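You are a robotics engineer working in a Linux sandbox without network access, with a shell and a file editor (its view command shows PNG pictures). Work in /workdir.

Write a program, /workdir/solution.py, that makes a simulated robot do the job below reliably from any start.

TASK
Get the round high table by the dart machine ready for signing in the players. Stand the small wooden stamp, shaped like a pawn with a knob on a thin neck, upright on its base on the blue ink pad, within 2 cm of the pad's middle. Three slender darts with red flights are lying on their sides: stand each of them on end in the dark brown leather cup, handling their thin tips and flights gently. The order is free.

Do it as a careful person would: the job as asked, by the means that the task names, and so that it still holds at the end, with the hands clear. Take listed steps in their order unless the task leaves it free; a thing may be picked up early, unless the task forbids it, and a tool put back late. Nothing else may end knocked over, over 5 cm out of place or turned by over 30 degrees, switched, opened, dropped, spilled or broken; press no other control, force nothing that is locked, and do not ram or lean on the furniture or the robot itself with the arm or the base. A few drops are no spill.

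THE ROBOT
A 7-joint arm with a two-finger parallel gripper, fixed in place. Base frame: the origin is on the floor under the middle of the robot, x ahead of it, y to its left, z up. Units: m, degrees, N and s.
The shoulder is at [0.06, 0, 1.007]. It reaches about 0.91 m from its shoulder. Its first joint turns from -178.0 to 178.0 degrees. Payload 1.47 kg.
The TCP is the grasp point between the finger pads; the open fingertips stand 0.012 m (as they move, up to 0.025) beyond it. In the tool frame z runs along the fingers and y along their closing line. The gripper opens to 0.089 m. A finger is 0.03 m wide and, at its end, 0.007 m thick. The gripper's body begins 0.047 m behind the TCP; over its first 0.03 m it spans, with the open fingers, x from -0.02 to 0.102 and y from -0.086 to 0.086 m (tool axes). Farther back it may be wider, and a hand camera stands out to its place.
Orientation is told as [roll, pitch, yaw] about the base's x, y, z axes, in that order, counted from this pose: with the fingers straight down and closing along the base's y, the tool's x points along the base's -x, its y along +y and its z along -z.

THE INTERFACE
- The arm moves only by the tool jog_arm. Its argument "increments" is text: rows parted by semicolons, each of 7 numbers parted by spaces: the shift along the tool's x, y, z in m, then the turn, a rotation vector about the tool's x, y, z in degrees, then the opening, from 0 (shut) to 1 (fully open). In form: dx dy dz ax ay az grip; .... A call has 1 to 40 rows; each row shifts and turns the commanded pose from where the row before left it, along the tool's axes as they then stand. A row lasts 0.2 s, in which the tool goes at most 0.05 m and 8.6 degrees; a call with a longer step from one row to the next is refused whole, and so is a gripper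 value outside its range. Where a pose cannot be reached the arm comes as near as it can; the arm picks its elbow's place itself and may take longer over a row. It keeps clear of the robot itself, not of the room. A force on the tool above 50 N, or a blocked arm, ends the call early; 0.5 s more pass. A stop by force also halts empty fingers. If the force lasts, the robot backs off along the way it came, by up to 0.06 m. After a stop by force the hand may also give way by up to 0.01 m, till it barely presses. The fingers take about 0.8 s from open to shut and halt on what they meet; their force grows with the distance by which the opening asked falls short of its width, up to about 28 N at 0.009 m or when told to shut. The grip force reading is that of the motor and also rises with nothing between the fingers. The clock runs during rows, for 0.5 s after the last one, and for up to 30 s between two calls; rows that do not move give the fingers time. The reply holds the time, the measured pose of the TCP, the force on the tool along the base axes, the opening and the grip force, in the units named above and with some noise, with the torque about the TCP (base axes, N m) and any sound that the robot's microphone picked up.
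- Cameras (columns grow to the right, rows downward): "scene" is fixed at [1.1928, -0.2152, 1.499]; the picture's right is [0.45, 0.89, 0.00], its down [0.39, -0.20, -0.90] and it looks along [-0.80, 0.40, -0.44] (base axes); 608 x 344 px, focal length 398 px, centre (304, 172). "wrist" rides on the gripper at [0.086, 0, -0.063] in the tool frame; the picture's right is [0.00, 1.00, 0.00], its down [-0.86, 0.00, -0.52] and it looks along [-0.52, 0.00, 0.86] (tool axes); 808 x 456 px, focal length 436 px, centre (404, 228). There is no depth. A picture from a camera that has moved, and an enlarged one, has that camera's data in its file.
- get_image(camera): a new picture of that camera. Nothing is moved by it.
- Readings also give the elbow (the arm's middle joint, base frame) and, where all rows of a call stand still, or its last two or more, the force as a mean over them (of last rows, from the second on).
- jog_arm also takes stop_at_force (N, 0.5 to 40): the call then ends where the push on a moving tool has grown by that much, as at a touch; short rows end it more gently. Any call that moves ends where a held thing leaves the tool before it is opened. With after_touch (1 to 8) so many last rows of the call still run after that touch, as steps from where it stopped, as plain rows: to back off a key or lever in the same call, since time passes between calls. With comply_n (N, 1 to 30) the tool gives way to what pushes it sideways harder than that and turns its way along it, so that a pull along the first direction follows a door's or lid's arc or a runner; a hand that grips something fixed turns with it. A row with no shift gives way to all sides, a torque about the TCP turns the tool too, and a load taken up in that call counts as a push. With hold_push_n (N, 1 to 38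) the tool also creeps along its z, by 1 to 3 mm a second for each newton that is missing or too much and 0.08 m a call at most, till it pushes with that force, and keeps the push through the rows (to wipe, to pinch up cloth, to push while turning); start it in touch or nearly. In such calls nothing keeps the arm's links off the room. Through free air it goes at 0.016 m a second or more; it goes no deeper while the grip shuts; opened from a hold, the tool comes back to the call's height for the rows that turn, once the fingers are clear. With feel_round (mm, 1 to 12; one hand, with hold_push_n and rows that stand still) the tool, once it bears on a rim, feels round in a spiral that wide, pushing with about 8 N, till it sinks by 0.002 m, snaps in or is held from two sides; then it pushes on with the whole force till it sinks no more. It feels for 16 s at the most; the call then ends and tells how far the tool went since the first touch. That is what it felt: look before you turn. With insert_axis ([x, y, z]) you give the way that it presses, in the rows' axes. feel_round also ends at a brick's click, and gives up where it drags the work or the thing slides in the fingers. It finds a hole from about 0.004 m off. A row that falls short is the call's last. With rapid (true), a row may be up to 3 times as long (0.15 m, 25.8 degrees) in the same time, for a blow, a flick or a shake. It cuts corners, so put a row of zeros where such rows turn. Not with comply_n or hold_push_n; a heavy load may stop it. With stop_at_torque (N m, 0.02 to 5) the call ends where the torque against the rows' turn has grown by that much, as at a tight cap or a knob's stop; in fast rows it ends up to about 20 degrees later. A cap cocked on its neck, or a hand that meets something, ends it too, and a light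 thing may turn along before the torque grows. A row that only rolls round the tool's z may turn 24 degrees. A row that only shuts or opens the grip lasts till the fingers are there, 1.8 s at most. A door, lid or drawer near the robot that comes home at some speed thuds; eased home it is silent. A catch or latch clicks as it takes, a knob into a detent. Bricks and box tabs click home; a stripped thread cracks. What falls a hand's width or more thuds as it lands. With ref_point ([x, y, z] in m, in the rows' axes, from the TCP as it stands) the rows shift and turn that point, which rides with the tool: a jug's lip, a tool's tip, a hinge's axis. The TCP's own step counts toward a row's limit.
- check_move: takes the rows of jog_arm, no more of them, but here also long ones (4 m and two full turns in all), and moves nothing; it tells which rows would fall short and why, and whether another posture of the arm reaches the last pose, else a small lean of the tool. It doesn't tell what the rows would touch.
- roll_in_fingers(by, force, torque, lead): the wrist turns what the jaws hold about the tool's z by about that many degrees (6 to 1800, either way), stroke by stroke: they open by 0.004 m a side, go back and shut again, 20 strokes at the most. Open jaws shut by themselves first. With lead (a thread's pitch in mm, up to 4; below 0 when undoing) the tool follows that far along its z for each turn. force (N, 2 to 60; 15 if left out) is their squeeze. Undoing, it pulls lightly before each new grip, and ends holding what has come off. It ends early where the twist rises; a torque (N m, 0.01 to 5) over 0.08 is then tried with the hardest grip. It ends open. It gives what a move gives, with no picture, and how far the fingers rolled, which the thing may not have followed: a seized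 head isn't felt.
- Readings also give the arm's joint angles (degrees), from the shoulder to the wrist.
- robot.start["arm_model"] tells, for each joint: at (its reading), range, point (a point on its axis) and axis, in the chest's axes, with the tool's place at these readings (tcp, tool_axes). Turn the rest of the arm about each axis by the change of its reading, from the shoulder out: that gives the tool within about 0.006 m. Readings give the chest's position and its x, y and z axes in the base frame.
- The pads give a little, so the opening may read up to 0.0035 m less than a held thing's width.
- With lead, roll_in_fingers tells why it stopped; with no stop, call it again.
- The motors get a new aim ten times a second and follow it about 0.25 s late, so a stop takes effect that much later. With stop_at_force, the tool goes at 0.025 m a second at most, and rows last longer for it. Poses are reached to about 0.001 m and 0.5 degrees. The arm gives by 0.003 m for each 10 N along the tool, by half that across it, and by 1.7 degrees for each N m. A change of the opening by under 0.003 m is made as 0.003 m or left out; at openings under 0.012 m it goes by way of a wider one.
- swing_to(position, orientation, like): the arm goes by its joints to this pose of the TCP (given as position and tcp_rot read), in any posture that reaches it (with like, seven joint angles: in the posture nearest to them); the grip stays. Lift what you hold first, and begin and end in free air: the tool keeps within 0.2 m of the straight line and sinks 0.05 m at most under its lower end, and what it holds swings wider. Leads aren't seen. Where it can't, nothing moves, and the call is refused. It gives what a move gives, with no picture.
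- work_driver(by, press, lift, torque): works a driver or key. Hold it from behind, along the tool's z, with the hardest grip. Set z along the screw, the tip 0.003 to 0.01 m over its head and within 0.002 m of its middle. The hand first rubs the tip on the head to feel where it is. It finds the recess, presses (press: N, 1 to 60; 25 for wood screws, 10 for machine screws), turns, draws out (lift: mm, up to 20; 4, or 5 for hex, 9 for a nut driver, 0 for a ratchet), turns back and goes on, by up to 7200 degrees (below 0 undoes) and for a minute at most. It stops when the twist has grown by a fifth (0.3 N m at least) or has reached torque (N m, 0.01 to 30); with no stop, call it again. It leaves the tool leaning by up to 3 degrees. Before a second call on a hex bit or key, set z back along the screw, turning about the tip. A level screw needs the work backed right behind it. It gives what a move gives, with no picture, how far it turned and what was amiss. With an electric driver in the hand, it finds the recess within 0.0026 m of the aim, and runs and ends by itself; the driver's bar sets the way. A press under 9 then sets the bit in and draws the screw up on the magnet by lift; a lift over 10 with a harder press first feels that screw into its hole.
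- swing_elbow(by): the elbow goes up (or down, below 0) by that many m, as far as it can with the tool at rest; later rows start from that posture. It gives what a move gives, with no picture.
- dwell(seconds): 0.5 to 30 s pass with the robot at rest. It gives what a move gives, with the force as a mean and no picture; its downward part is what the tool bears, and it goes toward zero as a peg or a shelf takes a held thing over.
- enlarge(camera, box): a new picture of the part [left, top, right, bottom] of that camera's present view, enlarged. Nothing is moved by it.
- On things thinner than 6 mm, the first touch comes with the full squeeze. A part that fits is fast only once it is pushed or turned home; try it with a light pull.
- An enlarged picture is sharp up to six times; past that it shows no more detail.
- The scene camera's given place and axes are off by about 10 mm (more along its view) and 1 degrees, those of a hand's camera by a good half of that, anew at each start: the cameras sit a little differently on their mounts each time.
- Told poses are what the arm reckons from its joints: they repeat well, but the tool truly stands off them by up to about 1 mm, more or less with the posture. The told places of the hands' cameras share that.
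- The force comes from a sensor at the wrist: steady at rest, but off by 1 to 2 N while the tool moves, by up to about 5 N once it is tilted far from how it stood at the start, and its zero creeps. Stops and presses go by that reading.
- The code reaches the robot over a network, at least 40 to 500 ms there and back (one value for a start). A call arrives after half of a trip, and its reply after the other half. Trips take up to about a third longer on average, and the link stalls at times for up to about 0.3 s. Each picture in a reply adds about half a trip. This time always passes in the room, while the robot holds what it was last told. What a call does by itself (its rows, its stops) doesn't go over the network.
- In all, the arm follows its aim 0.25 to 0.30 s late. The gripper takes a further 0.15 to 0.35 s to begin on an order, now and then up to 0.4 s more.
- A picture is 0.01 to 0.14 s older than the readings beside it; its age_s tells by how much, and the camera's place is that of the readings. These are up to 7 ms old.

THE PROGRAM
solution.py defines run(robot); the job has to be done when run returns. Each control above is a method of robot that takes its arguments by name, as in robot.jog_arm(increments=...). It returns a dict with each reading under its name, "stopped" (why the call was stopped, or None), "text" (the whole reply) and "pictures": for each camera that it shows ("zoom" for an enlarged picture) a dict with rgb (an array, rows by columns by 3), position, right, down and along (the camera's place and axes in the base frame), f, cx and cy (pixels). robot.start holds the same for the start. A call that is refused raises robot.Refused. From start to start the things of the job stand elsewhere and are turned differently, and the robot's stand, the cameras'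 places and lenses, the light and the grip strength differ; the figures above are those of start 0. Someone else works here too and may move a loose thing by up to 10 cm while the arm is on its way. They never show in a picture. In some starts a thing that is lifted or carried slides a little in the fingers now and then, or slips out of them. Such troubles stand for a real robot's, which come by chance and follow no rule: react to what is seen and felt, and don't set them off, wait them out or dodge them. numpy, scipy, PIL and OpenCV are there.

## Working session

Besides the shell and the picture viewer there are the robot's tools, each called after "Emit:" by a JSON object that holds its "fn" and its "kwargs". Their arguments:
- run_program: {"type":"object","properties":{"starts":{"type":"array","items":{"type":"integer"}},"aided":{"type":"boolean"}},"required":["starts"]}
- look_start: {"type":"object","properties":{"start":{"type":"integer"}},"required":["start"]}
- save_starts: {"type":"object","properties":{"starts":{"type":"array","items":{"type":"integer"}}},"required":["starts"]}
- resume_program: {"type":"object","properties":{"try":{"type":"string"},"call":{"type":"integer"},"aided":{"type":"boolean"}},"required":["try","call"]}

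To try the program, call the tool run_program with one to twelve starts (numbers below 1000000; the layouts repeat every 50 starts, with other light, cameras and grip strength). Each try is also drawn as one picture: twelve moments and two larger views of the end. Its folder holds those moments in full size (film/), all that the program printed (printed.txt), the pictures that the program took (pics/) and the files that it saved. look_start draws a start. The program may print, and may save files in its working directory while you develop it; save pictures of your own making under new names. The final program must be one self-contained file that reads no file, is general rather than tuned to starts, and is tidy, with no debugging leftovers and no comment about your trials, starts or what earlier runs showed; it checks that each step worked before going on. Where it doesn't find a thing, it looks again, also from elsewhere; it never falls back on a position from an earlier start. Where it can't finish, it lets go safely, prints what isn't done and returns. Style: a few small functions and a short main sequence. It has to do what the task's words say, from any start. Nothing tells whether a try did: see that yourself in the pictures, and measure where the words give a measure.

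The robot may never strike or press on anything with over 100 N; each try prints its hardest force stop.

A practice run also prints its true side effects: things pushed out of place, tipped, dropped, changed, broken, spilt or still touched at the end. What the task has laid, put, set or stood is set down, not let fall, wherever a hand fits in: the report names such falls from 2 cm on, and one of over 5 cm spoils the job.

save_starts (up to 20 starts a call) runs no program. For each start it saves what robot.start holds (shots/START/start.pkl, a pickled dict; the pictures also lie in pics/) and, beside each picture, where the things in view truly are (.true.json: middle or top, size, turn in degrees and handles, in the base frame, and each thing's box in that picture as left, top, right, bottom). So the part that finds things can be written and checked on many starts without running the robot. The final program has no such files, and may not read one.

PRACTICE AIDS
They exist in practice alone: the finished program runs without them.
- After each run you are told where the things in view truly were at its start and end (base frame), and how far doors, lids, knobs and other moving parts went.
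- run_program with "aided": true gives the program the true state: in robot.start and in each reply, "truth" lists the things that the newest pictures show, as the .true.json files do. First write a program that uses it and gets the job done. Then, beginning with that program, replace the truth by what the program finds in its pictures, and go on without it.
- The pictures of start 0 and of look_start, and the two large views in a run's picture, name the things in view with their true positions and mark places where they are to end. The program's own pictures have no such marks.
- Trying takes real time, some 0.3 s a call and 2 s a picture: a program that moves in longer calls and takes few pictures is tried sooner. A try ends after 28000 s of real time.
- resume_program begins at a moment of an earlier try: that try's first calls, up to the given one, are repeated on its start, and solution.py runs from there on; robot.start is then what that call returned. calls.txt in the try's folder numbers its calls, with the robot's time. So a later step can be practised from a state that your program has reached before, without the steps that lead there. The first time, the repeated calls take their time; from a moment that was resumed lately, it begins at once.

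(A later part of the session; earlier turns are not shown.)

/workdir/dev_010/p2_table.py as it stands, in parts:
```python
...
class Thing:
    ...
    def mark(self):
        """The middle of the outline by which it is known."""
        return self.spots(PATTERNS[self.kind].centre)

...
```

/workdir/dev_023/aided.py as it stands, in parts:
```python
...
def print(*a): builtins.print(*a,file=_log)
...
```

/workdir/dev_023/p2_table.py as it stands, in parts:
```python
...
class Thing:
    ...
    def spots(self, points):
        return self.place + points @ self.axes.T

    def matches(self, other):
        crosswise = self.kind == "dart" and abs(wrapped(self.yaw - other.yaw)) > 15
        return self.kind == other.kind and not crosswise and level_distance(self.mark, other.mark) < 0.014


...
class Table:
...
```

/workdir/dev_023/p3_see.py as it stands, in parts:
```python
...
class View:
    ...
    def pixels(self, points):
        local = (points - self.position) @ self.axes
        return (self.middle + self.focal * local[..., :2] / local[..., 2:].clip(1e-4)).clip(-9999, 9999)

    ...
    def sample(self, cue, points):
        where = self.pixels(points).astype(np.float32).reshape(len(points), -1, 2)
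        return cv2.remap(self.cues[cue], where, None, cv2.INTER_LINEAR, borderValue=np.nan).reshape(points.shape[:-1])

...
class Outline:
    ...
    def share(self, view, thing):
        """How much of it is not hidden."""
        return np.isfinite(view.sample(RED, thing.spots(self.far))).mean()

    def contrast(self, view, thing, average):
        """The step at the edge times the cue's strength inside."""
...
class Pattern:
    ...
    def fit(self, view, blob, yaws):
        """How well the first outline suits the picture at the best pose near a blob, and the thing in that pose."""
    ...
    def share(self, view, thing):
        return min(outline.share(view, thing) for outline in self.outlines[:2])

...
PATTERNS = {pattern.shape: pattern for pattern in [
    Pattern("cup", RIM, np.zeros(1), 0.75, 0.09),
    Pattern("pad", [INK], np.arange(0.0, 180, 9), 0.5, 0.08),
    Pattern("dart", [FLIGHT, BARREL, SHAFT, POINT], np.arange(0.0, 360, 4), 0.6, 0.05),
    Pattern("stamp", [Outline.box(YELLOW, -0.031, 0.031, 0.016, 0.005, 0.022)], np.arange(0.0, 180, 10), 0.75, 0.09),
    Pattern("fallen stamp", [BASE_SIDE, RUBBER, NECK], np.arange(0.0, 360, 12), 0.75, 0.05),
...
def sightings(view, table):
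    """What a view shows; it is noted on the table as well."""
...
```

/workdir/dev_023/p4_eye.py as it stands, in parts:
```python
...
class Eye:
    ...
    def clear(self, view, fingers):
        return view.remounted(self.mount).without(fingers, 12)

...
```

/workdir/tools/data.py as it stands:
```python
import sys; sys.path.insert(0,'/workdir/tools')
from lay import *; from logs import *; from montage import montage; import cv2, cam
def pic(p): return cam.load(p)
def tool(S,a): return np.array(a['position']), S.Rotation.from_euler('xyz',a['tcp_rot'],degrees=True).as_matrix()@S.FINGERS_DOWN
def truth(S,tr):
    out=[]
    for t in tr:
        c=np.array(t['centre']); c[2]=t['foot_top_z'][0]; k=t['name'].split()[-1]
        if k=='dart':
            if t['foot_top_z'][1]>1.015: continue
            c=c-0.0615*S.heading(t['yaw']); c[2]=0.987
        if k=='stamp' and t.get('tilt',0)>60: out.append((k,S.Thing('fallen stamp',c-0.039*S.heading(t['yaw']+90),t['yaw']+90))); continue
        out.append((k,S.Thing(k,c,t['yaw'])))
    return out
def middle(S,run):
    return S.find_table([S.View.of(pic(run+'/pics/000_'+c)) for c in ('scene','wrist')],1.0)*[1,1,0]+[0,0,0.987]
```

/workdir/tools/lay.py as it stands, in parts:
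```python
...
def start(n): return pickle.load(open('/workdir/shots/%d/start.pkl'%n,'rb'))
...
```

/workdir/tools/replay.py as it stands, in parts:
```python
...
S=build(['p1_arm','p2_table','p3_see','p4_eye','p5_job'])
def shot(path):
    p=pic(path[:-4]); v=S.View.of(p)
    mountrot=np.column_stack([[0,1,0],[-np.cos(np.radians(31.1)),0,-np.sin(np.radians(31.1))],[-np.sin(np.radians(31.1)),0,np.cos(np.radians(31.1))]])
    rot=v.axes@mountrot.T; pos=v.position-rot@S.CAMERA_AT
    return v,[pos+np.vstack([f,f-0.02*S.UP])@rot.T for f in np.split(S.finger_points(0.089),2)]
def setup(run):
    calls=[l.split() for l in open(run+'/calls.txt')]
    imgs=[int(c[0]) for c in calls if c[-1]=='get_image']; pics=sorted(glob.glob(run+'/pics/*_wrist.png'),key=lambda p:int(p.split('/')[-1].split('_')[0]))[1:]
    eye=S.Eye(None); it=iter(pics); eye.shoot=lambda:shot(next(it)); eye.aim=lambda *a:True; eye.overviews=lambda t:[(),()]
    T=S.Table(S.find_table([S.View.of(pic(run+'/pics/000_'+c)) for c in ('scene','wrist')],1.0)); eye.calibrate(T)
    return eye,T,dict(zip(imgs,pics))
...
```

Emit:
{"fn": "run_program", "kwargs": {"starts": [105197,335000,812778,121164,269469,897262,562756,810931,361060]}}

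```text
start 105197: the program ran to its end; ended at 388 s after 223 calls; force stops 0; side effects: none; picture: runs/027_start105197/film.png
truly, at the start (base frame, m): rubber stamp middle [0.364, 0.319, 1.026], turned 0.0 degrees; ink pad middle [0.228, 0.286, 0.994], turned 150.0 degrees; soft-tip dart middle [0.164, 0.449, 0.992], turned -58.0 degrees; dice cup middle [0.534, 0.27, 1.032], turned 76.0 degrees; soft-tip dart middle [0.309, 0.495, 0.992], turned 55.0 degrees; soft-tip dart middle [0.29, 0.617, 0.992], turned -1.0 degrees; brass token middle [0.12, 0.35, 0.988], turned -116.0 degrees
truly, at the end (base frame, m): rubber stamp middle [0.228, 0.286, 1.039], turned -29.0 degrees; ink pad middle [0.228, 0.286, 0.994], turned 150.0 degrees; soft-tip dart middle [0.555, 0.278, 1.052], turned 22.0 degrees; dice cup middle [0.534, 0.27, 1.032], turned 76.0 degrees; soft-tip dart middle [0.527, 0.293, 1.052], turned 84.0 degrees; soft-tip dart middle [0.539, 0.287, 1.051], turned 68.0 degrees
Starting the step anew: the held thing left the fingers.
Done.

start 335000: the program ran to its end; ended at 338 s after 215 calls; force stops 0; side effects: none; picture: runs/027_start335000/film.png
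truly, at the start (base frame, m): rubber stamp middle [0.485, 0.294, 1.026], turned -135.0 degrees; ink pad middle [0.579, 0.357, 0.994], turned -41.0 degrees; soft-tip dart middle [0.717, 0.192, 0.992], turned 102.0 degrees; dice cup middle [0.506, 0.122, 1.032], turned -144.0 degrees; soft-tip dart middle [0.642, 0.068, 0.992], turned -130.0 degrees; soft-tip dart middle [0.715, -0.003, 0.992], turned -92.0 degrees; brass token middle [0.667, 0.313, 0.988], turned 109.0 degrees
truly, at the end (base frame, m): rubber stamp middle [0.579, 0.358, 1.039], turned -147.0 degrees; ink pad middle [0.579, 0.357, 0.994], turned -41.0 degrees; soft-tip dart middle [0.522, 0.116, 1.051], turned -21.0 degrees; dice cup middle [0.506, 0.122, 1.032], turned -144.0 degrees; soft-tip dart middle [0.521, 0.104, 1.052], turned -52.0 degrees; soft-tip dart middle [0.526, 0.135, 1.052], turned 21.0 degrees; brass token middle [0.667, 0.313, 0.988], turned 109.0 degrees
Done.

start 812778: the program ran to its end; ended at 412 s after 194 calls; force stops 0; side effects: none; picture: runs/027_start812778/film.png
truly, at the start (base frame, m): rubber stamp middle [0.604, 0.372, 1.026], turned -135.0 degrees; ink pad middle [0.535, 0.26, 0.994], turned -23.0 degrees; soft-tip dart middle [0.794, 0.289, 0.992], turned 62.0 degrees; dice cup middle [0.414, 0.328, 1.032], turned -68.0 degrees; soft-tip dart middle [0.706, 0.165, 0.992], turned -157.0 degrees; soft-tip dart middle [0.778, 0.117, 0.992], turned -137.0 degrees
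truly, at the end (base frame, m): rubber stamp middle [0.535, 0.259, 1.039], turned 158.0 degrees; ink pad middle [0.535, 0.26, 0.994], turned -23.0 degrees; soft-tip dart middle [0.423, 0.317, 1.052], turned -57.0 degrees; dice cup middle [0.415, 0.327, 1.032], turned -68.0 degrees; soft-tip dart middle [0.435, 0.34, 1.052], turned 32.0 degrees; soft-tip dart middle [0.428, 0.308, 1.052], turned -49.0 degrees
Done.

start 121164: the program ran to its end; ended at 266 s after 167 calls; force stops 0; side effects: none; picture: runs/027_start121164/film.png
truly, at the start (base frame, m): rubber stamp middle [0.327, 0.513, 1.026], turned 180.0 degrees; ink pad middle [0.435, 0.513, 0.994], turned -86.0 degrees; soft-tip dart middle [0.472, 0.356, 0.992], turned 8.0 degrees; dice cup middle [0.169, 0.4, 1.032], turned 59.0 degrees; soft-tip dart middle [0.373, 0.294, 0.992], turned -175.0 degrees; soft-tip dart middle [0.52, 0.26, 0.992], turned 147.0 degrees; brass token middle [0.564, 0.45, 0.988], turned 64.0 degrees
truly, at the end (base frame, m): rubber stamp middle [0.435, 0.511, 1.039], turned 139.0 degrees; ink pad middle [0.435, 0.513, 0.994], turned -86.0 degrees; soft-tip dart middle [0.164, 0.413, 1.052], turned 114.0 degrees; dice cup middle [0.169, 0.4, 1.032], turned 59.0 degrees; soft-tip dart middle [0.163, 0.422, 1.051], turned 130.0 degrees; soft-tip dart middle [0.147, 0.397, 1.051], turned 169.0 degrees
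Done.

start 269469: the program ran to its end; ended at 308 s after 199 calls; force stops 0; side effects: none; picture: runs/027_start269469/film.png
truly, at the start (base frame, m): rubber stamp middle [0.193, 0.552, 1.026], turned -135.0 degrees; ink pad middle [0.334, 0.559, 0.994], turned 42.0 degrees; soft-tip dart middle [0.407, 0.447, 0.992], turned -124.0 degrees; dice cup middle [0.259, 0.255, 1.032], turned 59.0 degrees; soft-tip dart middle [0.435, 0.319, 0.992], turned -130.0 degrees; soft-tip dart middle [0.541, 0.39, 0.992], turned -74.0 degrees
truly, at the end (base frame, m): rubber stamp middle [0.333, 0.559, 1.039], turned -138.0 degrees; ink pad middle [0.334, 0.559, 0.994], turned 42.0 degrees; soft-tip dart middle [0.273, 0.257, 1.052], turned 1.0 degrees; dice cup middle [0.26, 0.255, 1.032], turned 59.0 degrees; soft-tip dart middle [0.263, 0.233, 1.052], turned -83.0 degrees; soft-tip dart middle [0.283, 0.26, 1.052], turned -8.0 degrees
Done.

start 897262: the program ran to its end; ended at 493 s after 237 calls; force stops 0; side effects: none; picture: runs/027_start897262/film.png
truly, at the start (base frame, m): rubber stamp middle [0.535, 0.249, 1.026], turned -135.0 degrees; ink pad middle [0.602, 0.357, 0.994], turned -31.0 degrees; soft-tip dart middle [0.739, 0.27, 0.992], turned -53.0 degrees; dice cup middle [0.607, 0.053, 1.032], turned -96.0 degrees; soft-tip dart middle [0.686, 0.183, 0.992], turned -130.0 degrees; soft-tip dart middle [0.771, 0.103, 0.992], turned -54.0 degrees
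truly, at the end (base frame, m): rubber stamp middle [0.6, 0.357, 1.039], turned -151.0 degrees; ink pad middle [0.602, 0.357, 0.994], turned -31.0 degrees; soft-tip dart middle [0.621, 0.05, 1.052], turned -22.0 degrees; dice cup middle [0.608, 0.053, 1.032], turned -96.0 degrees; soft-tip dart middle [0.617, 0.074, 1.051], turned 37.0 degrees; soft-tip dart middle [0.63, 0.045, 1.052], turned -14.0 degrees
Starting the step anew: the fingers missed the dart.
Done.

start 562756: the program ran to its end; ended at 397 s after 214 calls; force stops 0; side effects: none; picture: runs/027_start562756/film.png
truly, at the start (base frame, m): rubber stamp middle [0.387, 0.271, 1.026], turned -135.0 degrees; ink pad middle [0.524, 0.247, 0.994], turned 107.0 degrees; soft-tip dart middle [0.708, 0.277, 0.992], turned -17.0 degrees; dice cup middle [0.458, -0.006, 1.032], turned 167.0 degrees; soft-tip dart middle [0.635, 0.155, 0.992], turned -134.0 degrees; soft-tip dart middle [0.697, 0.101, 0.992], turned -179.0 degrees
truly, at the end (base frame, m): rubber stamp middle [0.523, 0.246, 1.039], turned -132.0 degrees; ink pad middle [0.524, 0.247, 0.994], turned 107.0 degrees; soft-tip dart middle [0.481, -0.001, 1.052], turned 20.0 degrees; dice cup middle [0.458, -0.006, 1.032], turned 167.0 degrees; soft-tip dart middle [0.468, -0.026, 1.051], turned -51.0 degrees; soft-tip dart middle [0.471, -0.002, 1.052], turned 6.0 degrees
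Done.

start 810931: the program ran to its end; ended at 469 s after 229 calls; force stops 0; side effects: none; picture: runs/027_start810931/film.png
truly, at the start (base frame, m): rubber stamp middle [0.682, -0.204, 1.026], turned 45.0 degrees; ink pad middle [0.617, -0.349, 0.994], turned 137.0 degrees; soft-tip dart middle [0.44, -0.366, 0.992], turned 123.0 degrees; dice cup middle [0.569, -0.028, 1.032], turned 69.0 degrees; soft-tip dart middle [0.442, -0.234, 0.992], turned 139.0 degrees; soft-tip dart middle [0.363, -0.243, 0.992], turned -40.0 degrees
truly, at the end (base frame, m): rubber stamp middle [0.616, -0.349, 1.039], turned -13.0 degrees; ink pad middle [0.617, -0.349, 0.994], turned 137.0 degrees; soft-tip dart middle [0.576, -0.042, 1.052], turned -58.0 degrees; dice cup middle [0.569, -0.028, 1.032], turned 69.0 degrees; soft-tip dart middle [0.582, -0.049, 1.052], turned -64.0 degrees; soft-tip dart middle [0.59, -0.02, 1.052], turned 16.0 degrees
Starting the step anew: the held thing left the fingers.
Done.

start 361060: the program ran to its end; ended at 443 s after 257 calls; force stops 0; side effects: none; picture: runs/027_start361060/film.png
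truly, at the start (base frame, m): rubber stamp middle [0.548, 0.204, 1.026], turned -135.0 degrees; ink pad middle [0.462, 0.272, 0.994], turned -90.0 degrees; soft-tip dart middle [0.762, 0.225, 0.992], turned 139.0 degrees; dice cup middle [0.585, 0.01, 1.032], turned 123.0 degrees; soft-tip dart middle [0.701, 0.092, 0.992], turned -140.0 degrees; soft-tip dart middle [0.855, 0.095, 0.992], turned -64.0 degrees
truly, at the end (base frame, m): rubber stamp middle [0.462, 0.271, 1.039], turned -91.0 degrees; ink pad middle [0.462, 0.272, 0.994], turned -90.0 degrees; soft-tip dart middle [0.592, 0.033, 1.052], turned 60.0 degrees; dice cup middle [0.586, 0.01, 1.032], turned 123.0 degrees; soft-tip dart middle [0.607, 0.005, 1.051], turned -16.0 degrees; soft-tip dart middle [0.598, 0.023, 1.051], turned 37.0 degrees
Starting the step anew: the dart is no longer where it was.
Done.
```

```bash
cd /workdir && cat runs/02[3-7]_start*/printed.txt | sort | uniq -c; echo "tries with slips: $(grep -l 'left the fingers' runs/02[3-7]_start*/printed.txt | wc -l)"; grep -l 'missed' runs/02[3-7]_start*/printed.txt
awk '{printf "%s:%s ", $1, substr($4,1,1)} END {print ""}' runs/026_start208979/calls.txt
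python3 - <<'E'
import glob,cv2,numpy as np
ims=[]
for r in ['026_start127594']+['027_start%d'%s for s in [105197,335000,812778,121164,269469,897262,562756,810931,361060]]:
    im=cv2.imread(f'runs/{r}/film.png')[618:982]
    im=cv2.resize(im,None,fx=0.72,fy=0.72,interpolation=cv2.INTER_AREA); cv2.putText(im,r,(5,18),0,0.6,(0,255,0),2); ims.append(im)
cv2.imwrite('view/ends.png',np.vstack([np.hstack(ims[i:i+2]) for i in range(0,10,2)]))
E
```

```text
     51 Done.
      4 Starting the step anew: the dart is no longer where it was.
      6 Starting the step anew: the fingers missed the dart.
     16 Starting the step anew: the held thing left the fingers.
      1 Starting the step anew: the pad is no longer where it was.
tries with slips: 11
runs/023_start989230/printed.txt
runs/025_start210399/printed.txt
runs/025_start271972/printed.txt
runs/025_start621042/printed.txt
runs/026_start216066/printed.txt
runs/027_start897262/printed.txt
1:s 2:s 3:s 4:g 5:s 6:g 7:s 8:s 9:g 10:s 11:s 12:g 13:s 14:s 15:g 16:s 17:s 18:g 19:s 20:g 21:s 22:g 23:s 24:g 25:s 26:j 27:g 28:j 29:g 30:j 31:j 32:j 33:j 34:s 35:g 36:s 37:j 38:j 39:j 40:s 41:j 42:g 43:s 44:g 45:s 46:g 47:s 48:g 49:s 50:g 51:s 52:j 53:g 54:j 55:g 56:j 57:j 58:j 59:j 60:s 61:g 62:j 63:j 64:j 65:j 66:s 67:j 68:g 69:s 70:g 71:s 72:s 73:g 74:s 75:g 76:s 77:g 78:s 79:s 80:j 81:g 82:j 83:g 84:j 85:j 86:j 87:j 88:s 89:j 90:s 91:s 92:j 93:g 94:s 95:g 96:s 97:s 98:g 99:s 100:g 101:s 102:g 103:s 104:s 105:j 106:g 107:j 108:g 109:j 110:j 111:j 112:j 113:s 114:s 115:s 116:j 117:j 118:j 119:j 120:s 121:j 122:g 123:s 124:g 125:s 126:s 127:g 128:s 129:g 130:s 131:g 132:s 133:j 134:g 135:j 136:g 137:j 138:j 139:j 140:j 141:s 142:s 143:g 144:j 145:g 146:j 147:j 148:j 149:j 150:j 151:j 152:s 153:s 154:s 155:g 156:s 157:g 158:s 159:s 160:g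 161:s 162:g 163:s 164:g 165:s 166:s 167:j 168:g 169:j 170:g 171:j 172:j 173:j 174:j 175:s 176:s 177:g 178:j 179:g 180:j 181:j 182:j 183:j 184:j 185:j 186:s 187:s 188:g 189:s 190:g 191:s 192:s 193:g 194:s 195:g 196:s 197:g 198:s 199:s 200:j 201:g 202:j 203:g 204:j 205:j 206:j 207:j 208:s 209:j 210:s 211:j 212:g 213:s 214:g 215:s 216:s 217:g 218:s 219:g 220:s 221:g 222:s 223:s 224:j 225:g 226:j 227:g 228:j 229:j 230:j 231:j 232:s 233:s 234:s 235:s 236:j 237:j 238:j 239:s 240:s 241:j 242:g 243:s 244:g 245:s 246:s 247:g 248:s 249:g 250:s 251:g 252:s 253:s 254:j 255:g 256:j 257:g 258:j 259:j 260:j 261:j 262:s 263:s 264:s 265:g 266:j 267:g 268:j 269:j 270:j 271:j 272:j 273:j 274:s 275:s 276:g 277:s 278:g 279:s 280:s 281:g 282:s 283:g 284:s 285:g 
```

View /workdir/view/ends.png

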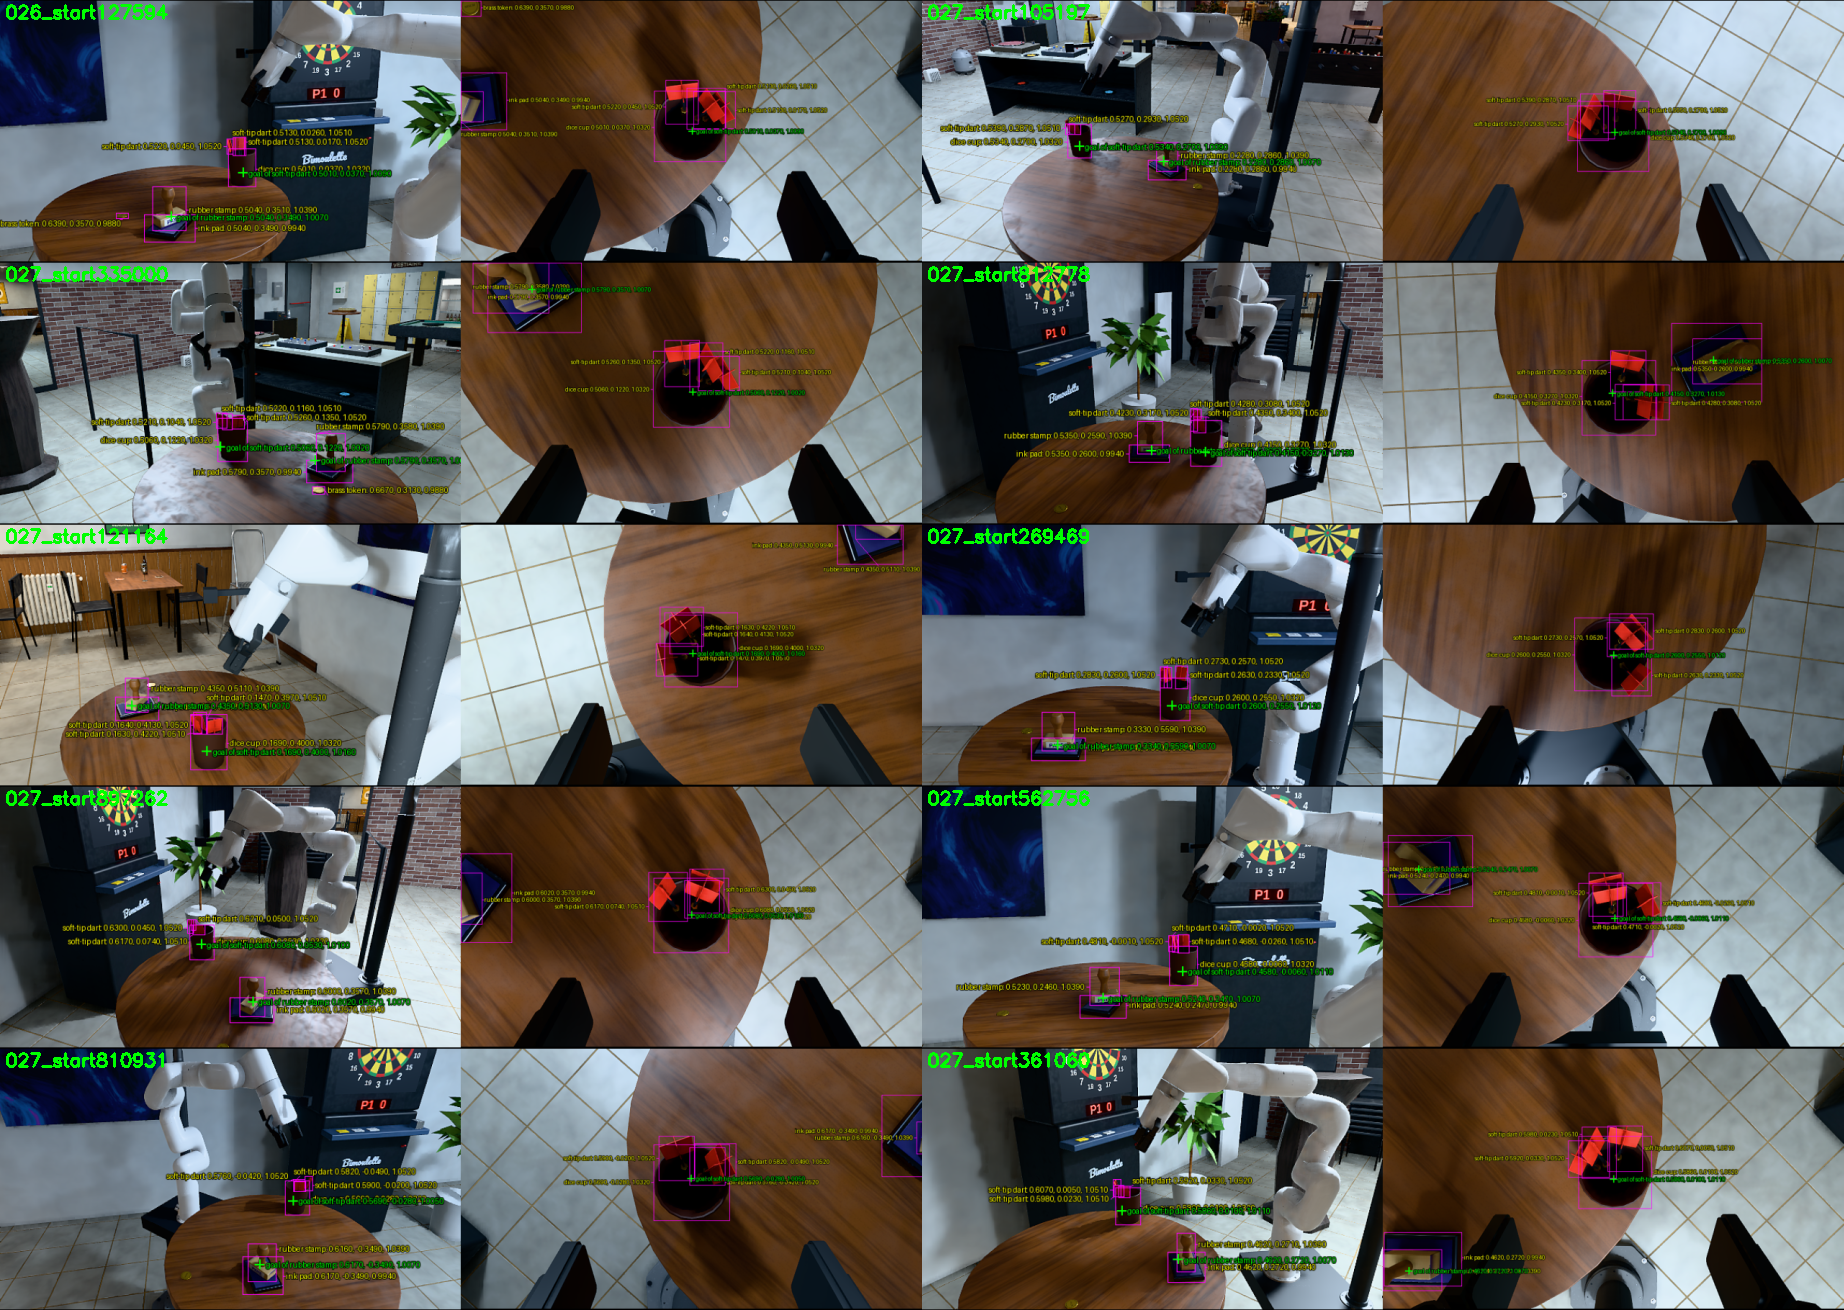

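```bash
cd /workdir && python3 - <<'E'
import glob,cv2,numpy as np,re
def pics(run):
    calls=[l.split() for l in open(run+'/calls.txt')]
    imgs=[int(c[0]) for c in calls if c[-1]=='get_image']
    P=sorted(glob.glob(run+'/pics/*_wrist.png'),key=lambda p:int(p.split('/')[-1].split('_')[0]))[1:]
    return ''.join(c[3][0] for c in calls),dict(zip(imgs,P))
def tile(P,c,s):
    im=cv2.resize((255*(cv2.imread(P[c])/255.)**0.8).astype(np.uint8),None,fx=0.55,fy=0.55,interpolation=cv2.INTER_AREA)
    cv2.putText(im,f'{s} call {c}',(5,18),0,0.55,(0,255,0),2); return im
seq,P=pics('runs/026_start208979')
rows=[np.hstack([tile(P,c,208979) for c in (29,35,42,61)])]
for run in ['025_start210399','025_start271972','025_start621042','026_start216066','027_start897262']:
    seq,P=pics('runs/'+run); ks=sorted(P)
    hits=[m.start()+3 for m in re.finditer('gjgjjjjj+s',seq)]
    print(run,[(h,seq[h-1:h+14]) for h in hits])
E
```

```text
025_start210399 [(64, 'gjjjjjjssgsgsgs'), (85, 'gjjjjjssjgsgssg'), (119, 'gjjjjjjsssgsgss'), (184, 'gjjjjjjssgsgsgs')]
025_start271972 [(66, 'gjjjjjjssgsgsgs'), (87, 'gjjjjjsjgsgsgss'), (146, 'gjjjjjjsgsgsgss'), (204, 'gjjjjjjssgsgsgs')]
025_start621042 [(69, 'gjjjjjjsssgsgss'), (134, 'gjjjjjjssgsgssg'), (161, 'gjjjjjsjgsgssgs'), (219, 'gjjjjjjsssgsgss')]
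026_start216066 [(54, 'gjjjjjsjgsgsgsg'), (110, 'gjjjjjjsssgsgsg'), (164, 'gjjjjjjssgsgsgs'), (221, 'gjjjjjjsssgsgsg')]
027_start897262 [(90, 'gjjjjjjsssgsgsg'), (144, 'gjjjjjjssgsgsgs'), (165, 'gjjjjjjssjgsgsg'), (221, 'gjjjjjjsssgsgsg')]
```

```bash
cd /workdir && python3 - <<'E'
import glob,cv2,numpy as np,re
def pics(run):
    calls=[l.split() for l in open(run+'/calls.txt')]
    imgs=[int(c[0]) for c in calls if c[-1]=='get_image']
    P=sorted(glob.glob(run+'/pics/*_wrist.png'),key=lambda p:int(p.split('/')[-1].split('_')[0]))[1:]
    return dict(zip(imgs,P))
def tile(P,c,s):
    im=cv2.resize((255*(cv2.imread(P[c])/255.)**0.8).astype(np.uint8),None,fx=0.55,fy=0.55,interpolation=cv2.INTER_AREA)
    cv2.putText(im,f'{s} call {c}',(5,18),0,0.55,(0,255,0),2); return im
P=pics('runs/026_start208979')
rows=[np.hstack([tile(P,c,208979) for c in (29,35,42,61)])]
for run,h in [('025_start210399',85),('025_start271972',87),('025_start621042',161),('026_start216066',54),('027_start897262',165)]:
    P=pics('runs/'+run); ks=sorted(P); i=ks.index(h)
    starts=[k for k in ks[:i] if True]
    # the overview before the approach, the last look before the grip, the two overviews after it
    seq={int(l.split()[0]):l.split()[3][0] for l in open('runs/'+run+'/calls.txt')}
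    j=i-2
    while not (seq[ks[j]-1]=='j' or all(seq[k]!='g' for k in range(ks[j]-3,ks[j]))): j-=1
    rows.append(np.hstack([tile(P,c,run[9:]) for c in (ks[j],ks[j+1],h,ks[i+1],ks[i+2])]))
w=max(r.shape[1] for r in rows)
im=np.vstack([np.pad(r,((0,0),(0,w-r.shape[1]),(0,0))) for r in rows])
cv2.imwrite('view/retries_027.png',cv2.resize(im,None,fx=0.88,fy=0.88,interpolation=cv2.INTER_AREA))
E
```

```text
(no output)
```

View /workdir/view/retries_027.png

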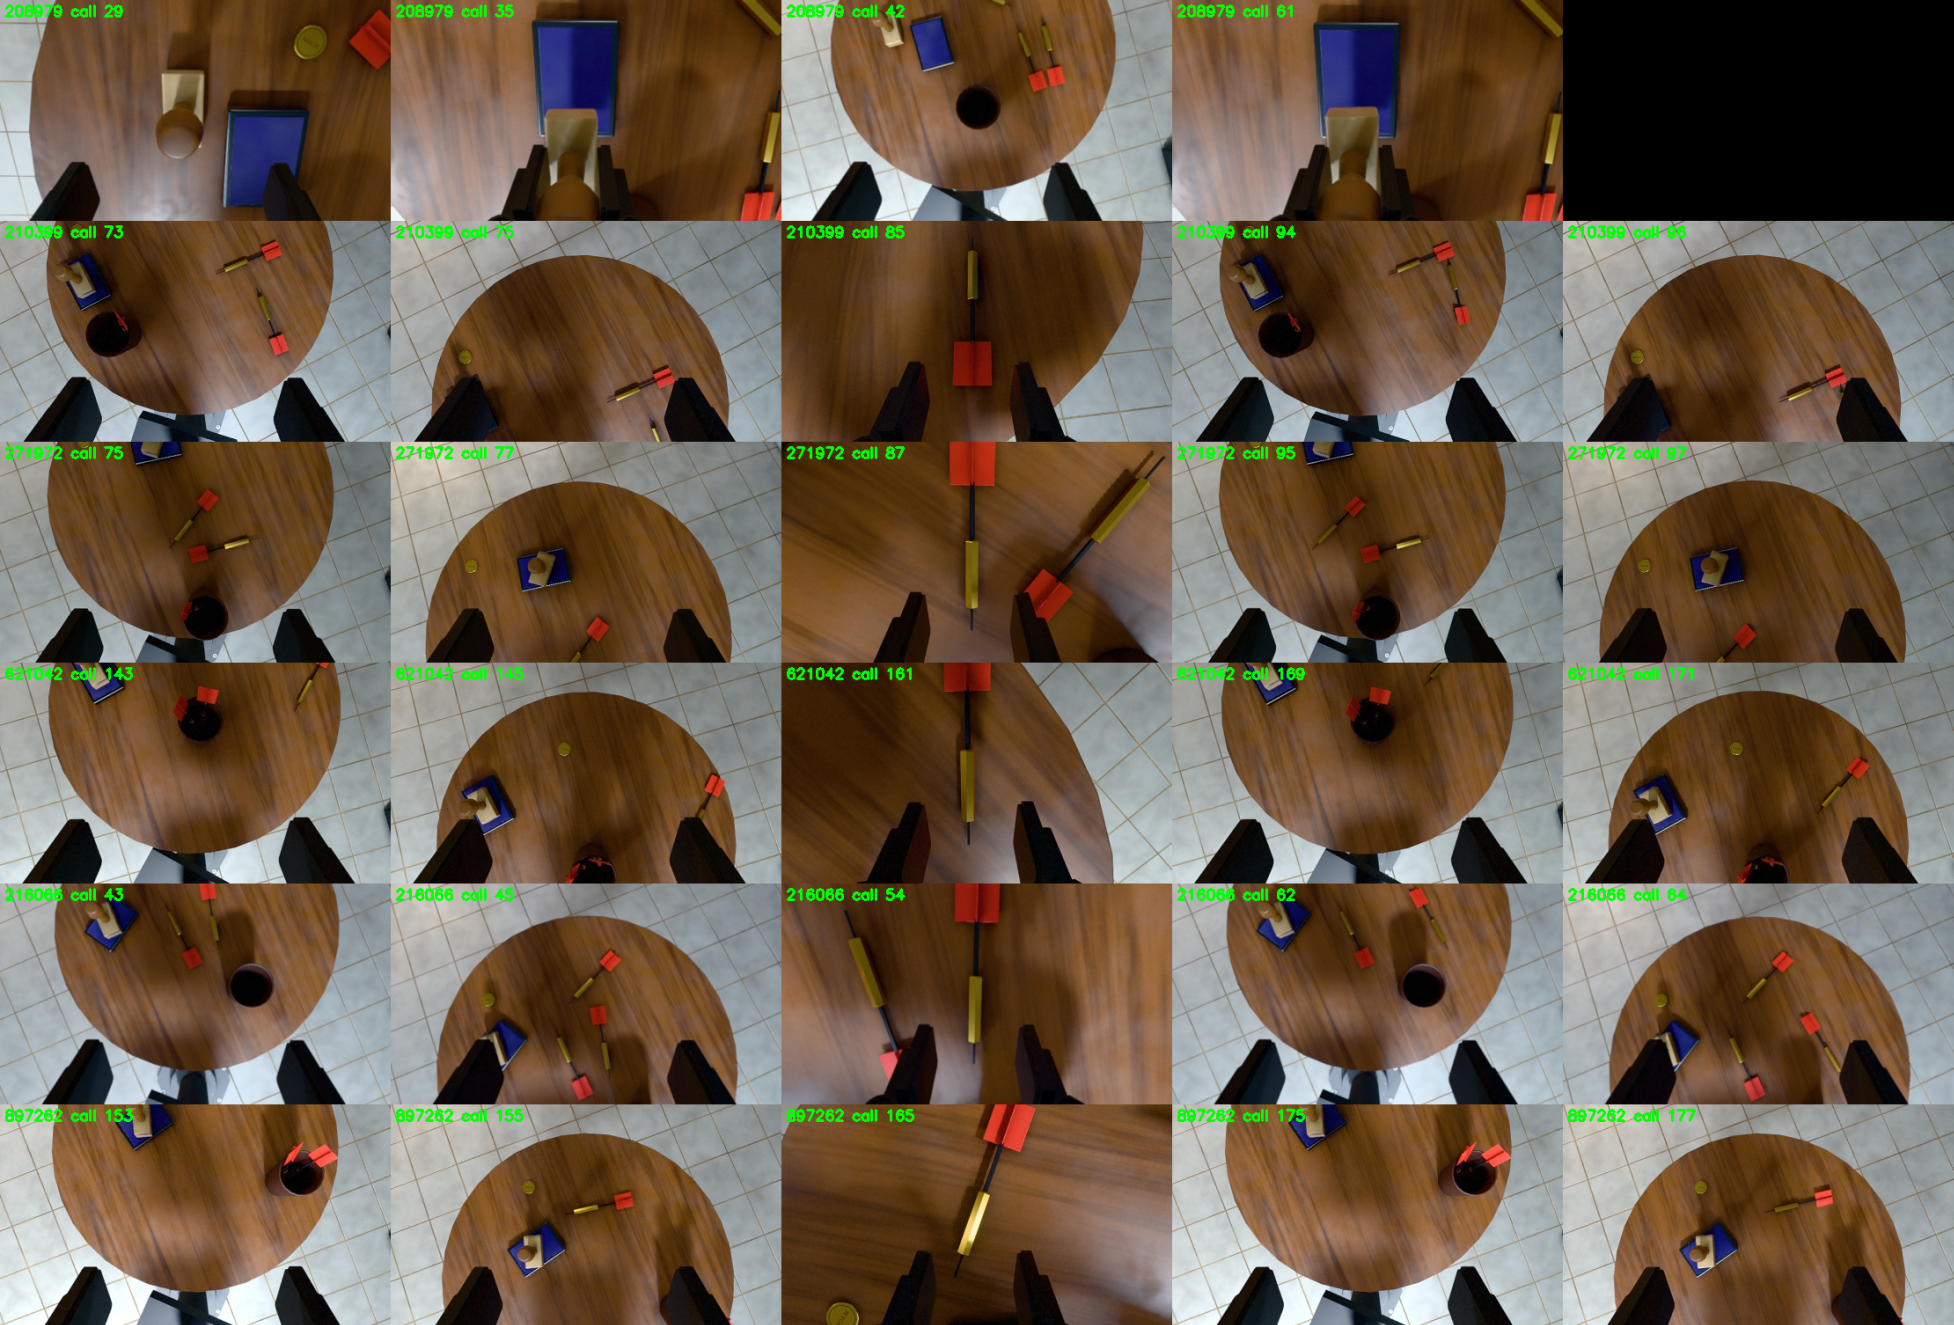

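```bash
cd /workdir && cat > tools/t_pad.py <<'E'
from replay import *
eye,T,P=setup('runs/026_start208979'); print(eye.mount.round(4),T.middle)
F=S.Table(T.middle)
for w in (18,20,22,24):
    for t in S.sightings(eye.clear(*shot(P[w])),F):
        if t.kind=='pad': print(w,t.place.round(4),round(t.yaw,1),round(t.doubt,2))
pad=F.pad; pat=S.PATTERNS['pad']; ims=[]
for w in (35,61):
    v=eye.clear(*shot(P[w])); sc,again=pat.fit(v,pad.mark,pad.yaw+np.arange(-8,9,2))
    o=pat.outlines[0]
    print(w,'fit',again.place.round(4),round(again.yaw,1),'score',round(sc,3),'match',again.matches(pad),'contrast',o.contrast(v,again,np.mean),'share',o.share(v,again), 'cue mid',np.nanmean(v.sample(S.BLUE,pad.mark[None])))
    im=cv2.imread(P[w])
    for t,c in ((pad,(0,255,0)),(again,(0,0,255))):
        for q in v.pixels(t.spots(o.far)): cv2.circle(im,tuple(np.round(q).astype(int)),2,c,-1)
    ims+= [im, cv2.cvtColor((255*np.nan_to_num(v.cues[S.BLUE],nan=0.3)).astype(np.uint8),cv2.COLOR_GRAY2BGR)]
cv2.imwrite('view/m.png',np.vstack([np.hstack(ims[:2]),np.hstack(ims[2:])]))
E
python3 tools/t_pad.py
```

```text
[ 0.0091 -0.0036 -0.004  -0.0058  0.0008 -0.0073] [0.56       0.28       0.98773301]
18 [0.5249 0.3566 0.9877] 45.3 0.53
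20 [0.5243 0.355  0.9877] 45.0 0.49
22 [0.5256 0.355  0.9877] 45.0 0.61
24 [0.524  0.3561 0.9877] 45.0 0.49
35 fit [0.5429 0.3722 0.9877] 45.8 score 0.373 match False contrast 0.44994171947079775 share 0.78125 cue mid 1.0
61 fit [0.5256 0.3555 0.9877] 45.0 score 0.406 match True contrast 0.39766041177971534 share 1.0 cue mid 1.0
```

View /workdir/view/m.png

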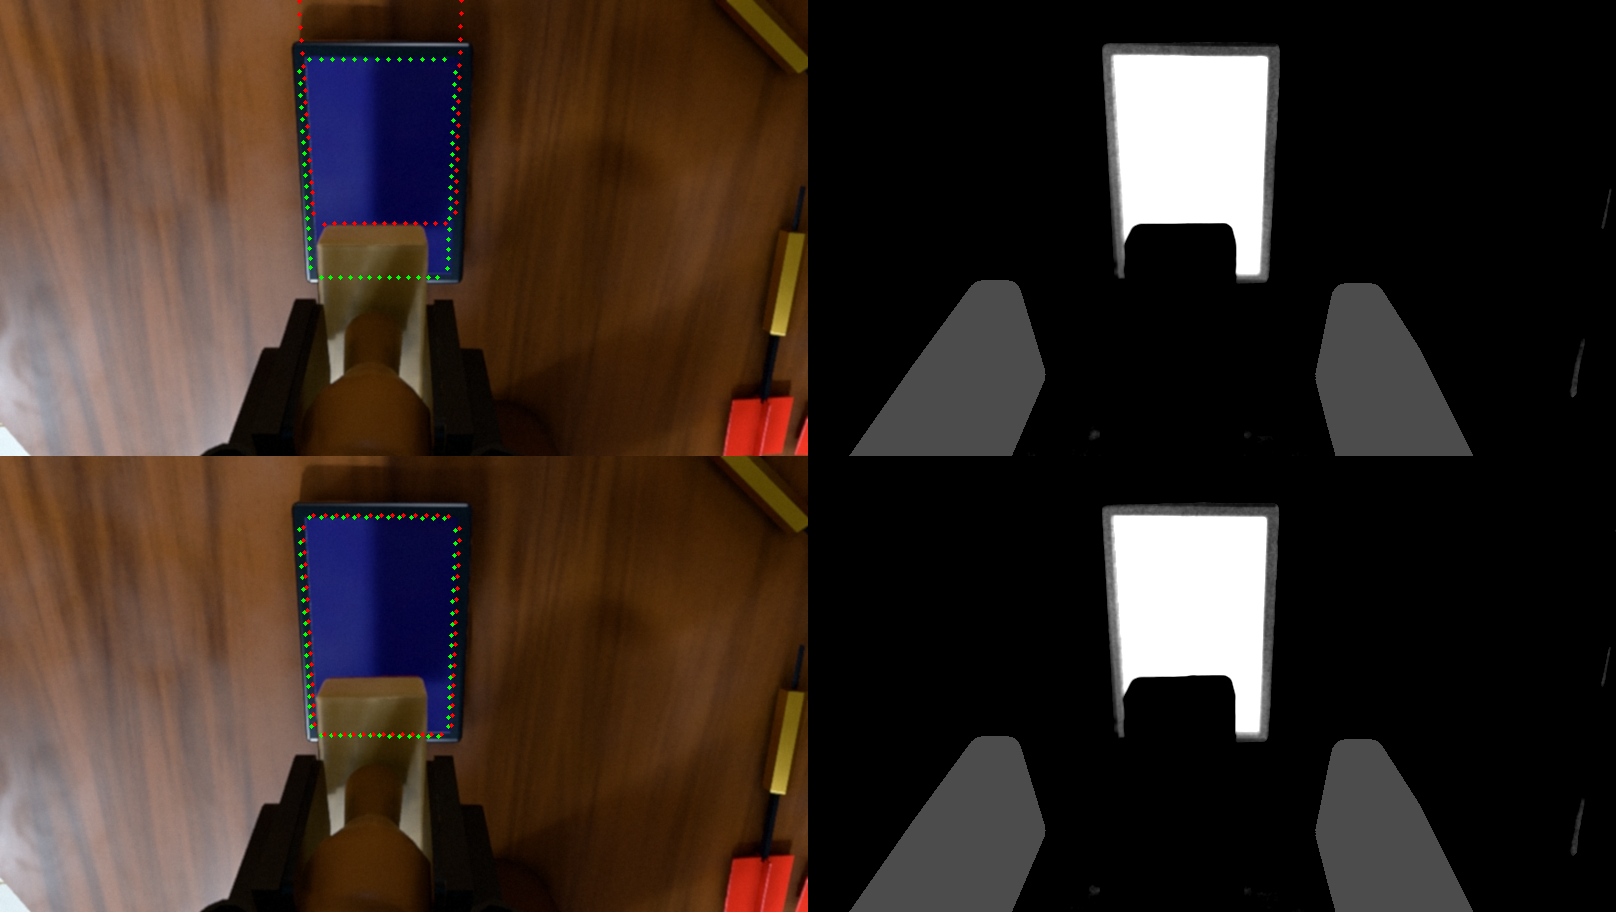

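```bash
cd /workdir && md5sum solution.py runs/02[3-7]_start*/solution.py | awk '{print $1}' | sort | uniq -c; grep -n -E "^(import|from) |print\(" solution.py; grep -c -i -E "truth|debug|open\(|pickle" solution.py; for d in runs/*_start*; do [ -f $d/log.txt ] || { case $d in runs/02[3-7]*) ;; *) echo "$d: $(tail -1 $d/printed.txt | cut -c1-90)";; esac; }; done | grep -E "runs/01[3-8]"
```

```text
     52 6be7fe949ce1c855166f11ae025038dc
6:from contextlib import suppress
7:from dataclasses import dataclass, field, replace
8:from itertools import product
10:import cv2
11:import numpy as np
12:from scipy import ndimage
13:from scipy.optimize import least_squares
14:from scipy.spatial.transform import Rotation
1172:            print(f"Starting the step anew: {trouble}.")
1174:    print("Not done: " + "; ".join(left_to_do(table)) if left_to_do(table) else "Done.")
0
runs/014_start40: Done.
runs/014_start41: Done.
runs/014_start42: Done.
runs/014_start43: Done.
runs/014_start44: Done.
runs/014_start45: Done.
runs/014_start46: Done.
runs/014_start47: Done.
runs/014_start48: Done.
runs/014_start49: Not done: 1 of the darts not seen to go into the cup
runs/017_start19234: Done.
runs/017_start450393: Done.
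runs/017_start521795: Done.
runs/017_start547185: Done.
runs/017_start554679: Done.
runs/017_start645044: Done.
runs/017_start697154: Done.
runs/017_start78959: Done.
runs/017_start8013: Done.
runs/017_start806483: Done.
runs/017_start852562: Done.
runs/017_start942962: Not done: 2 of the darts not seen to go into the cup
```

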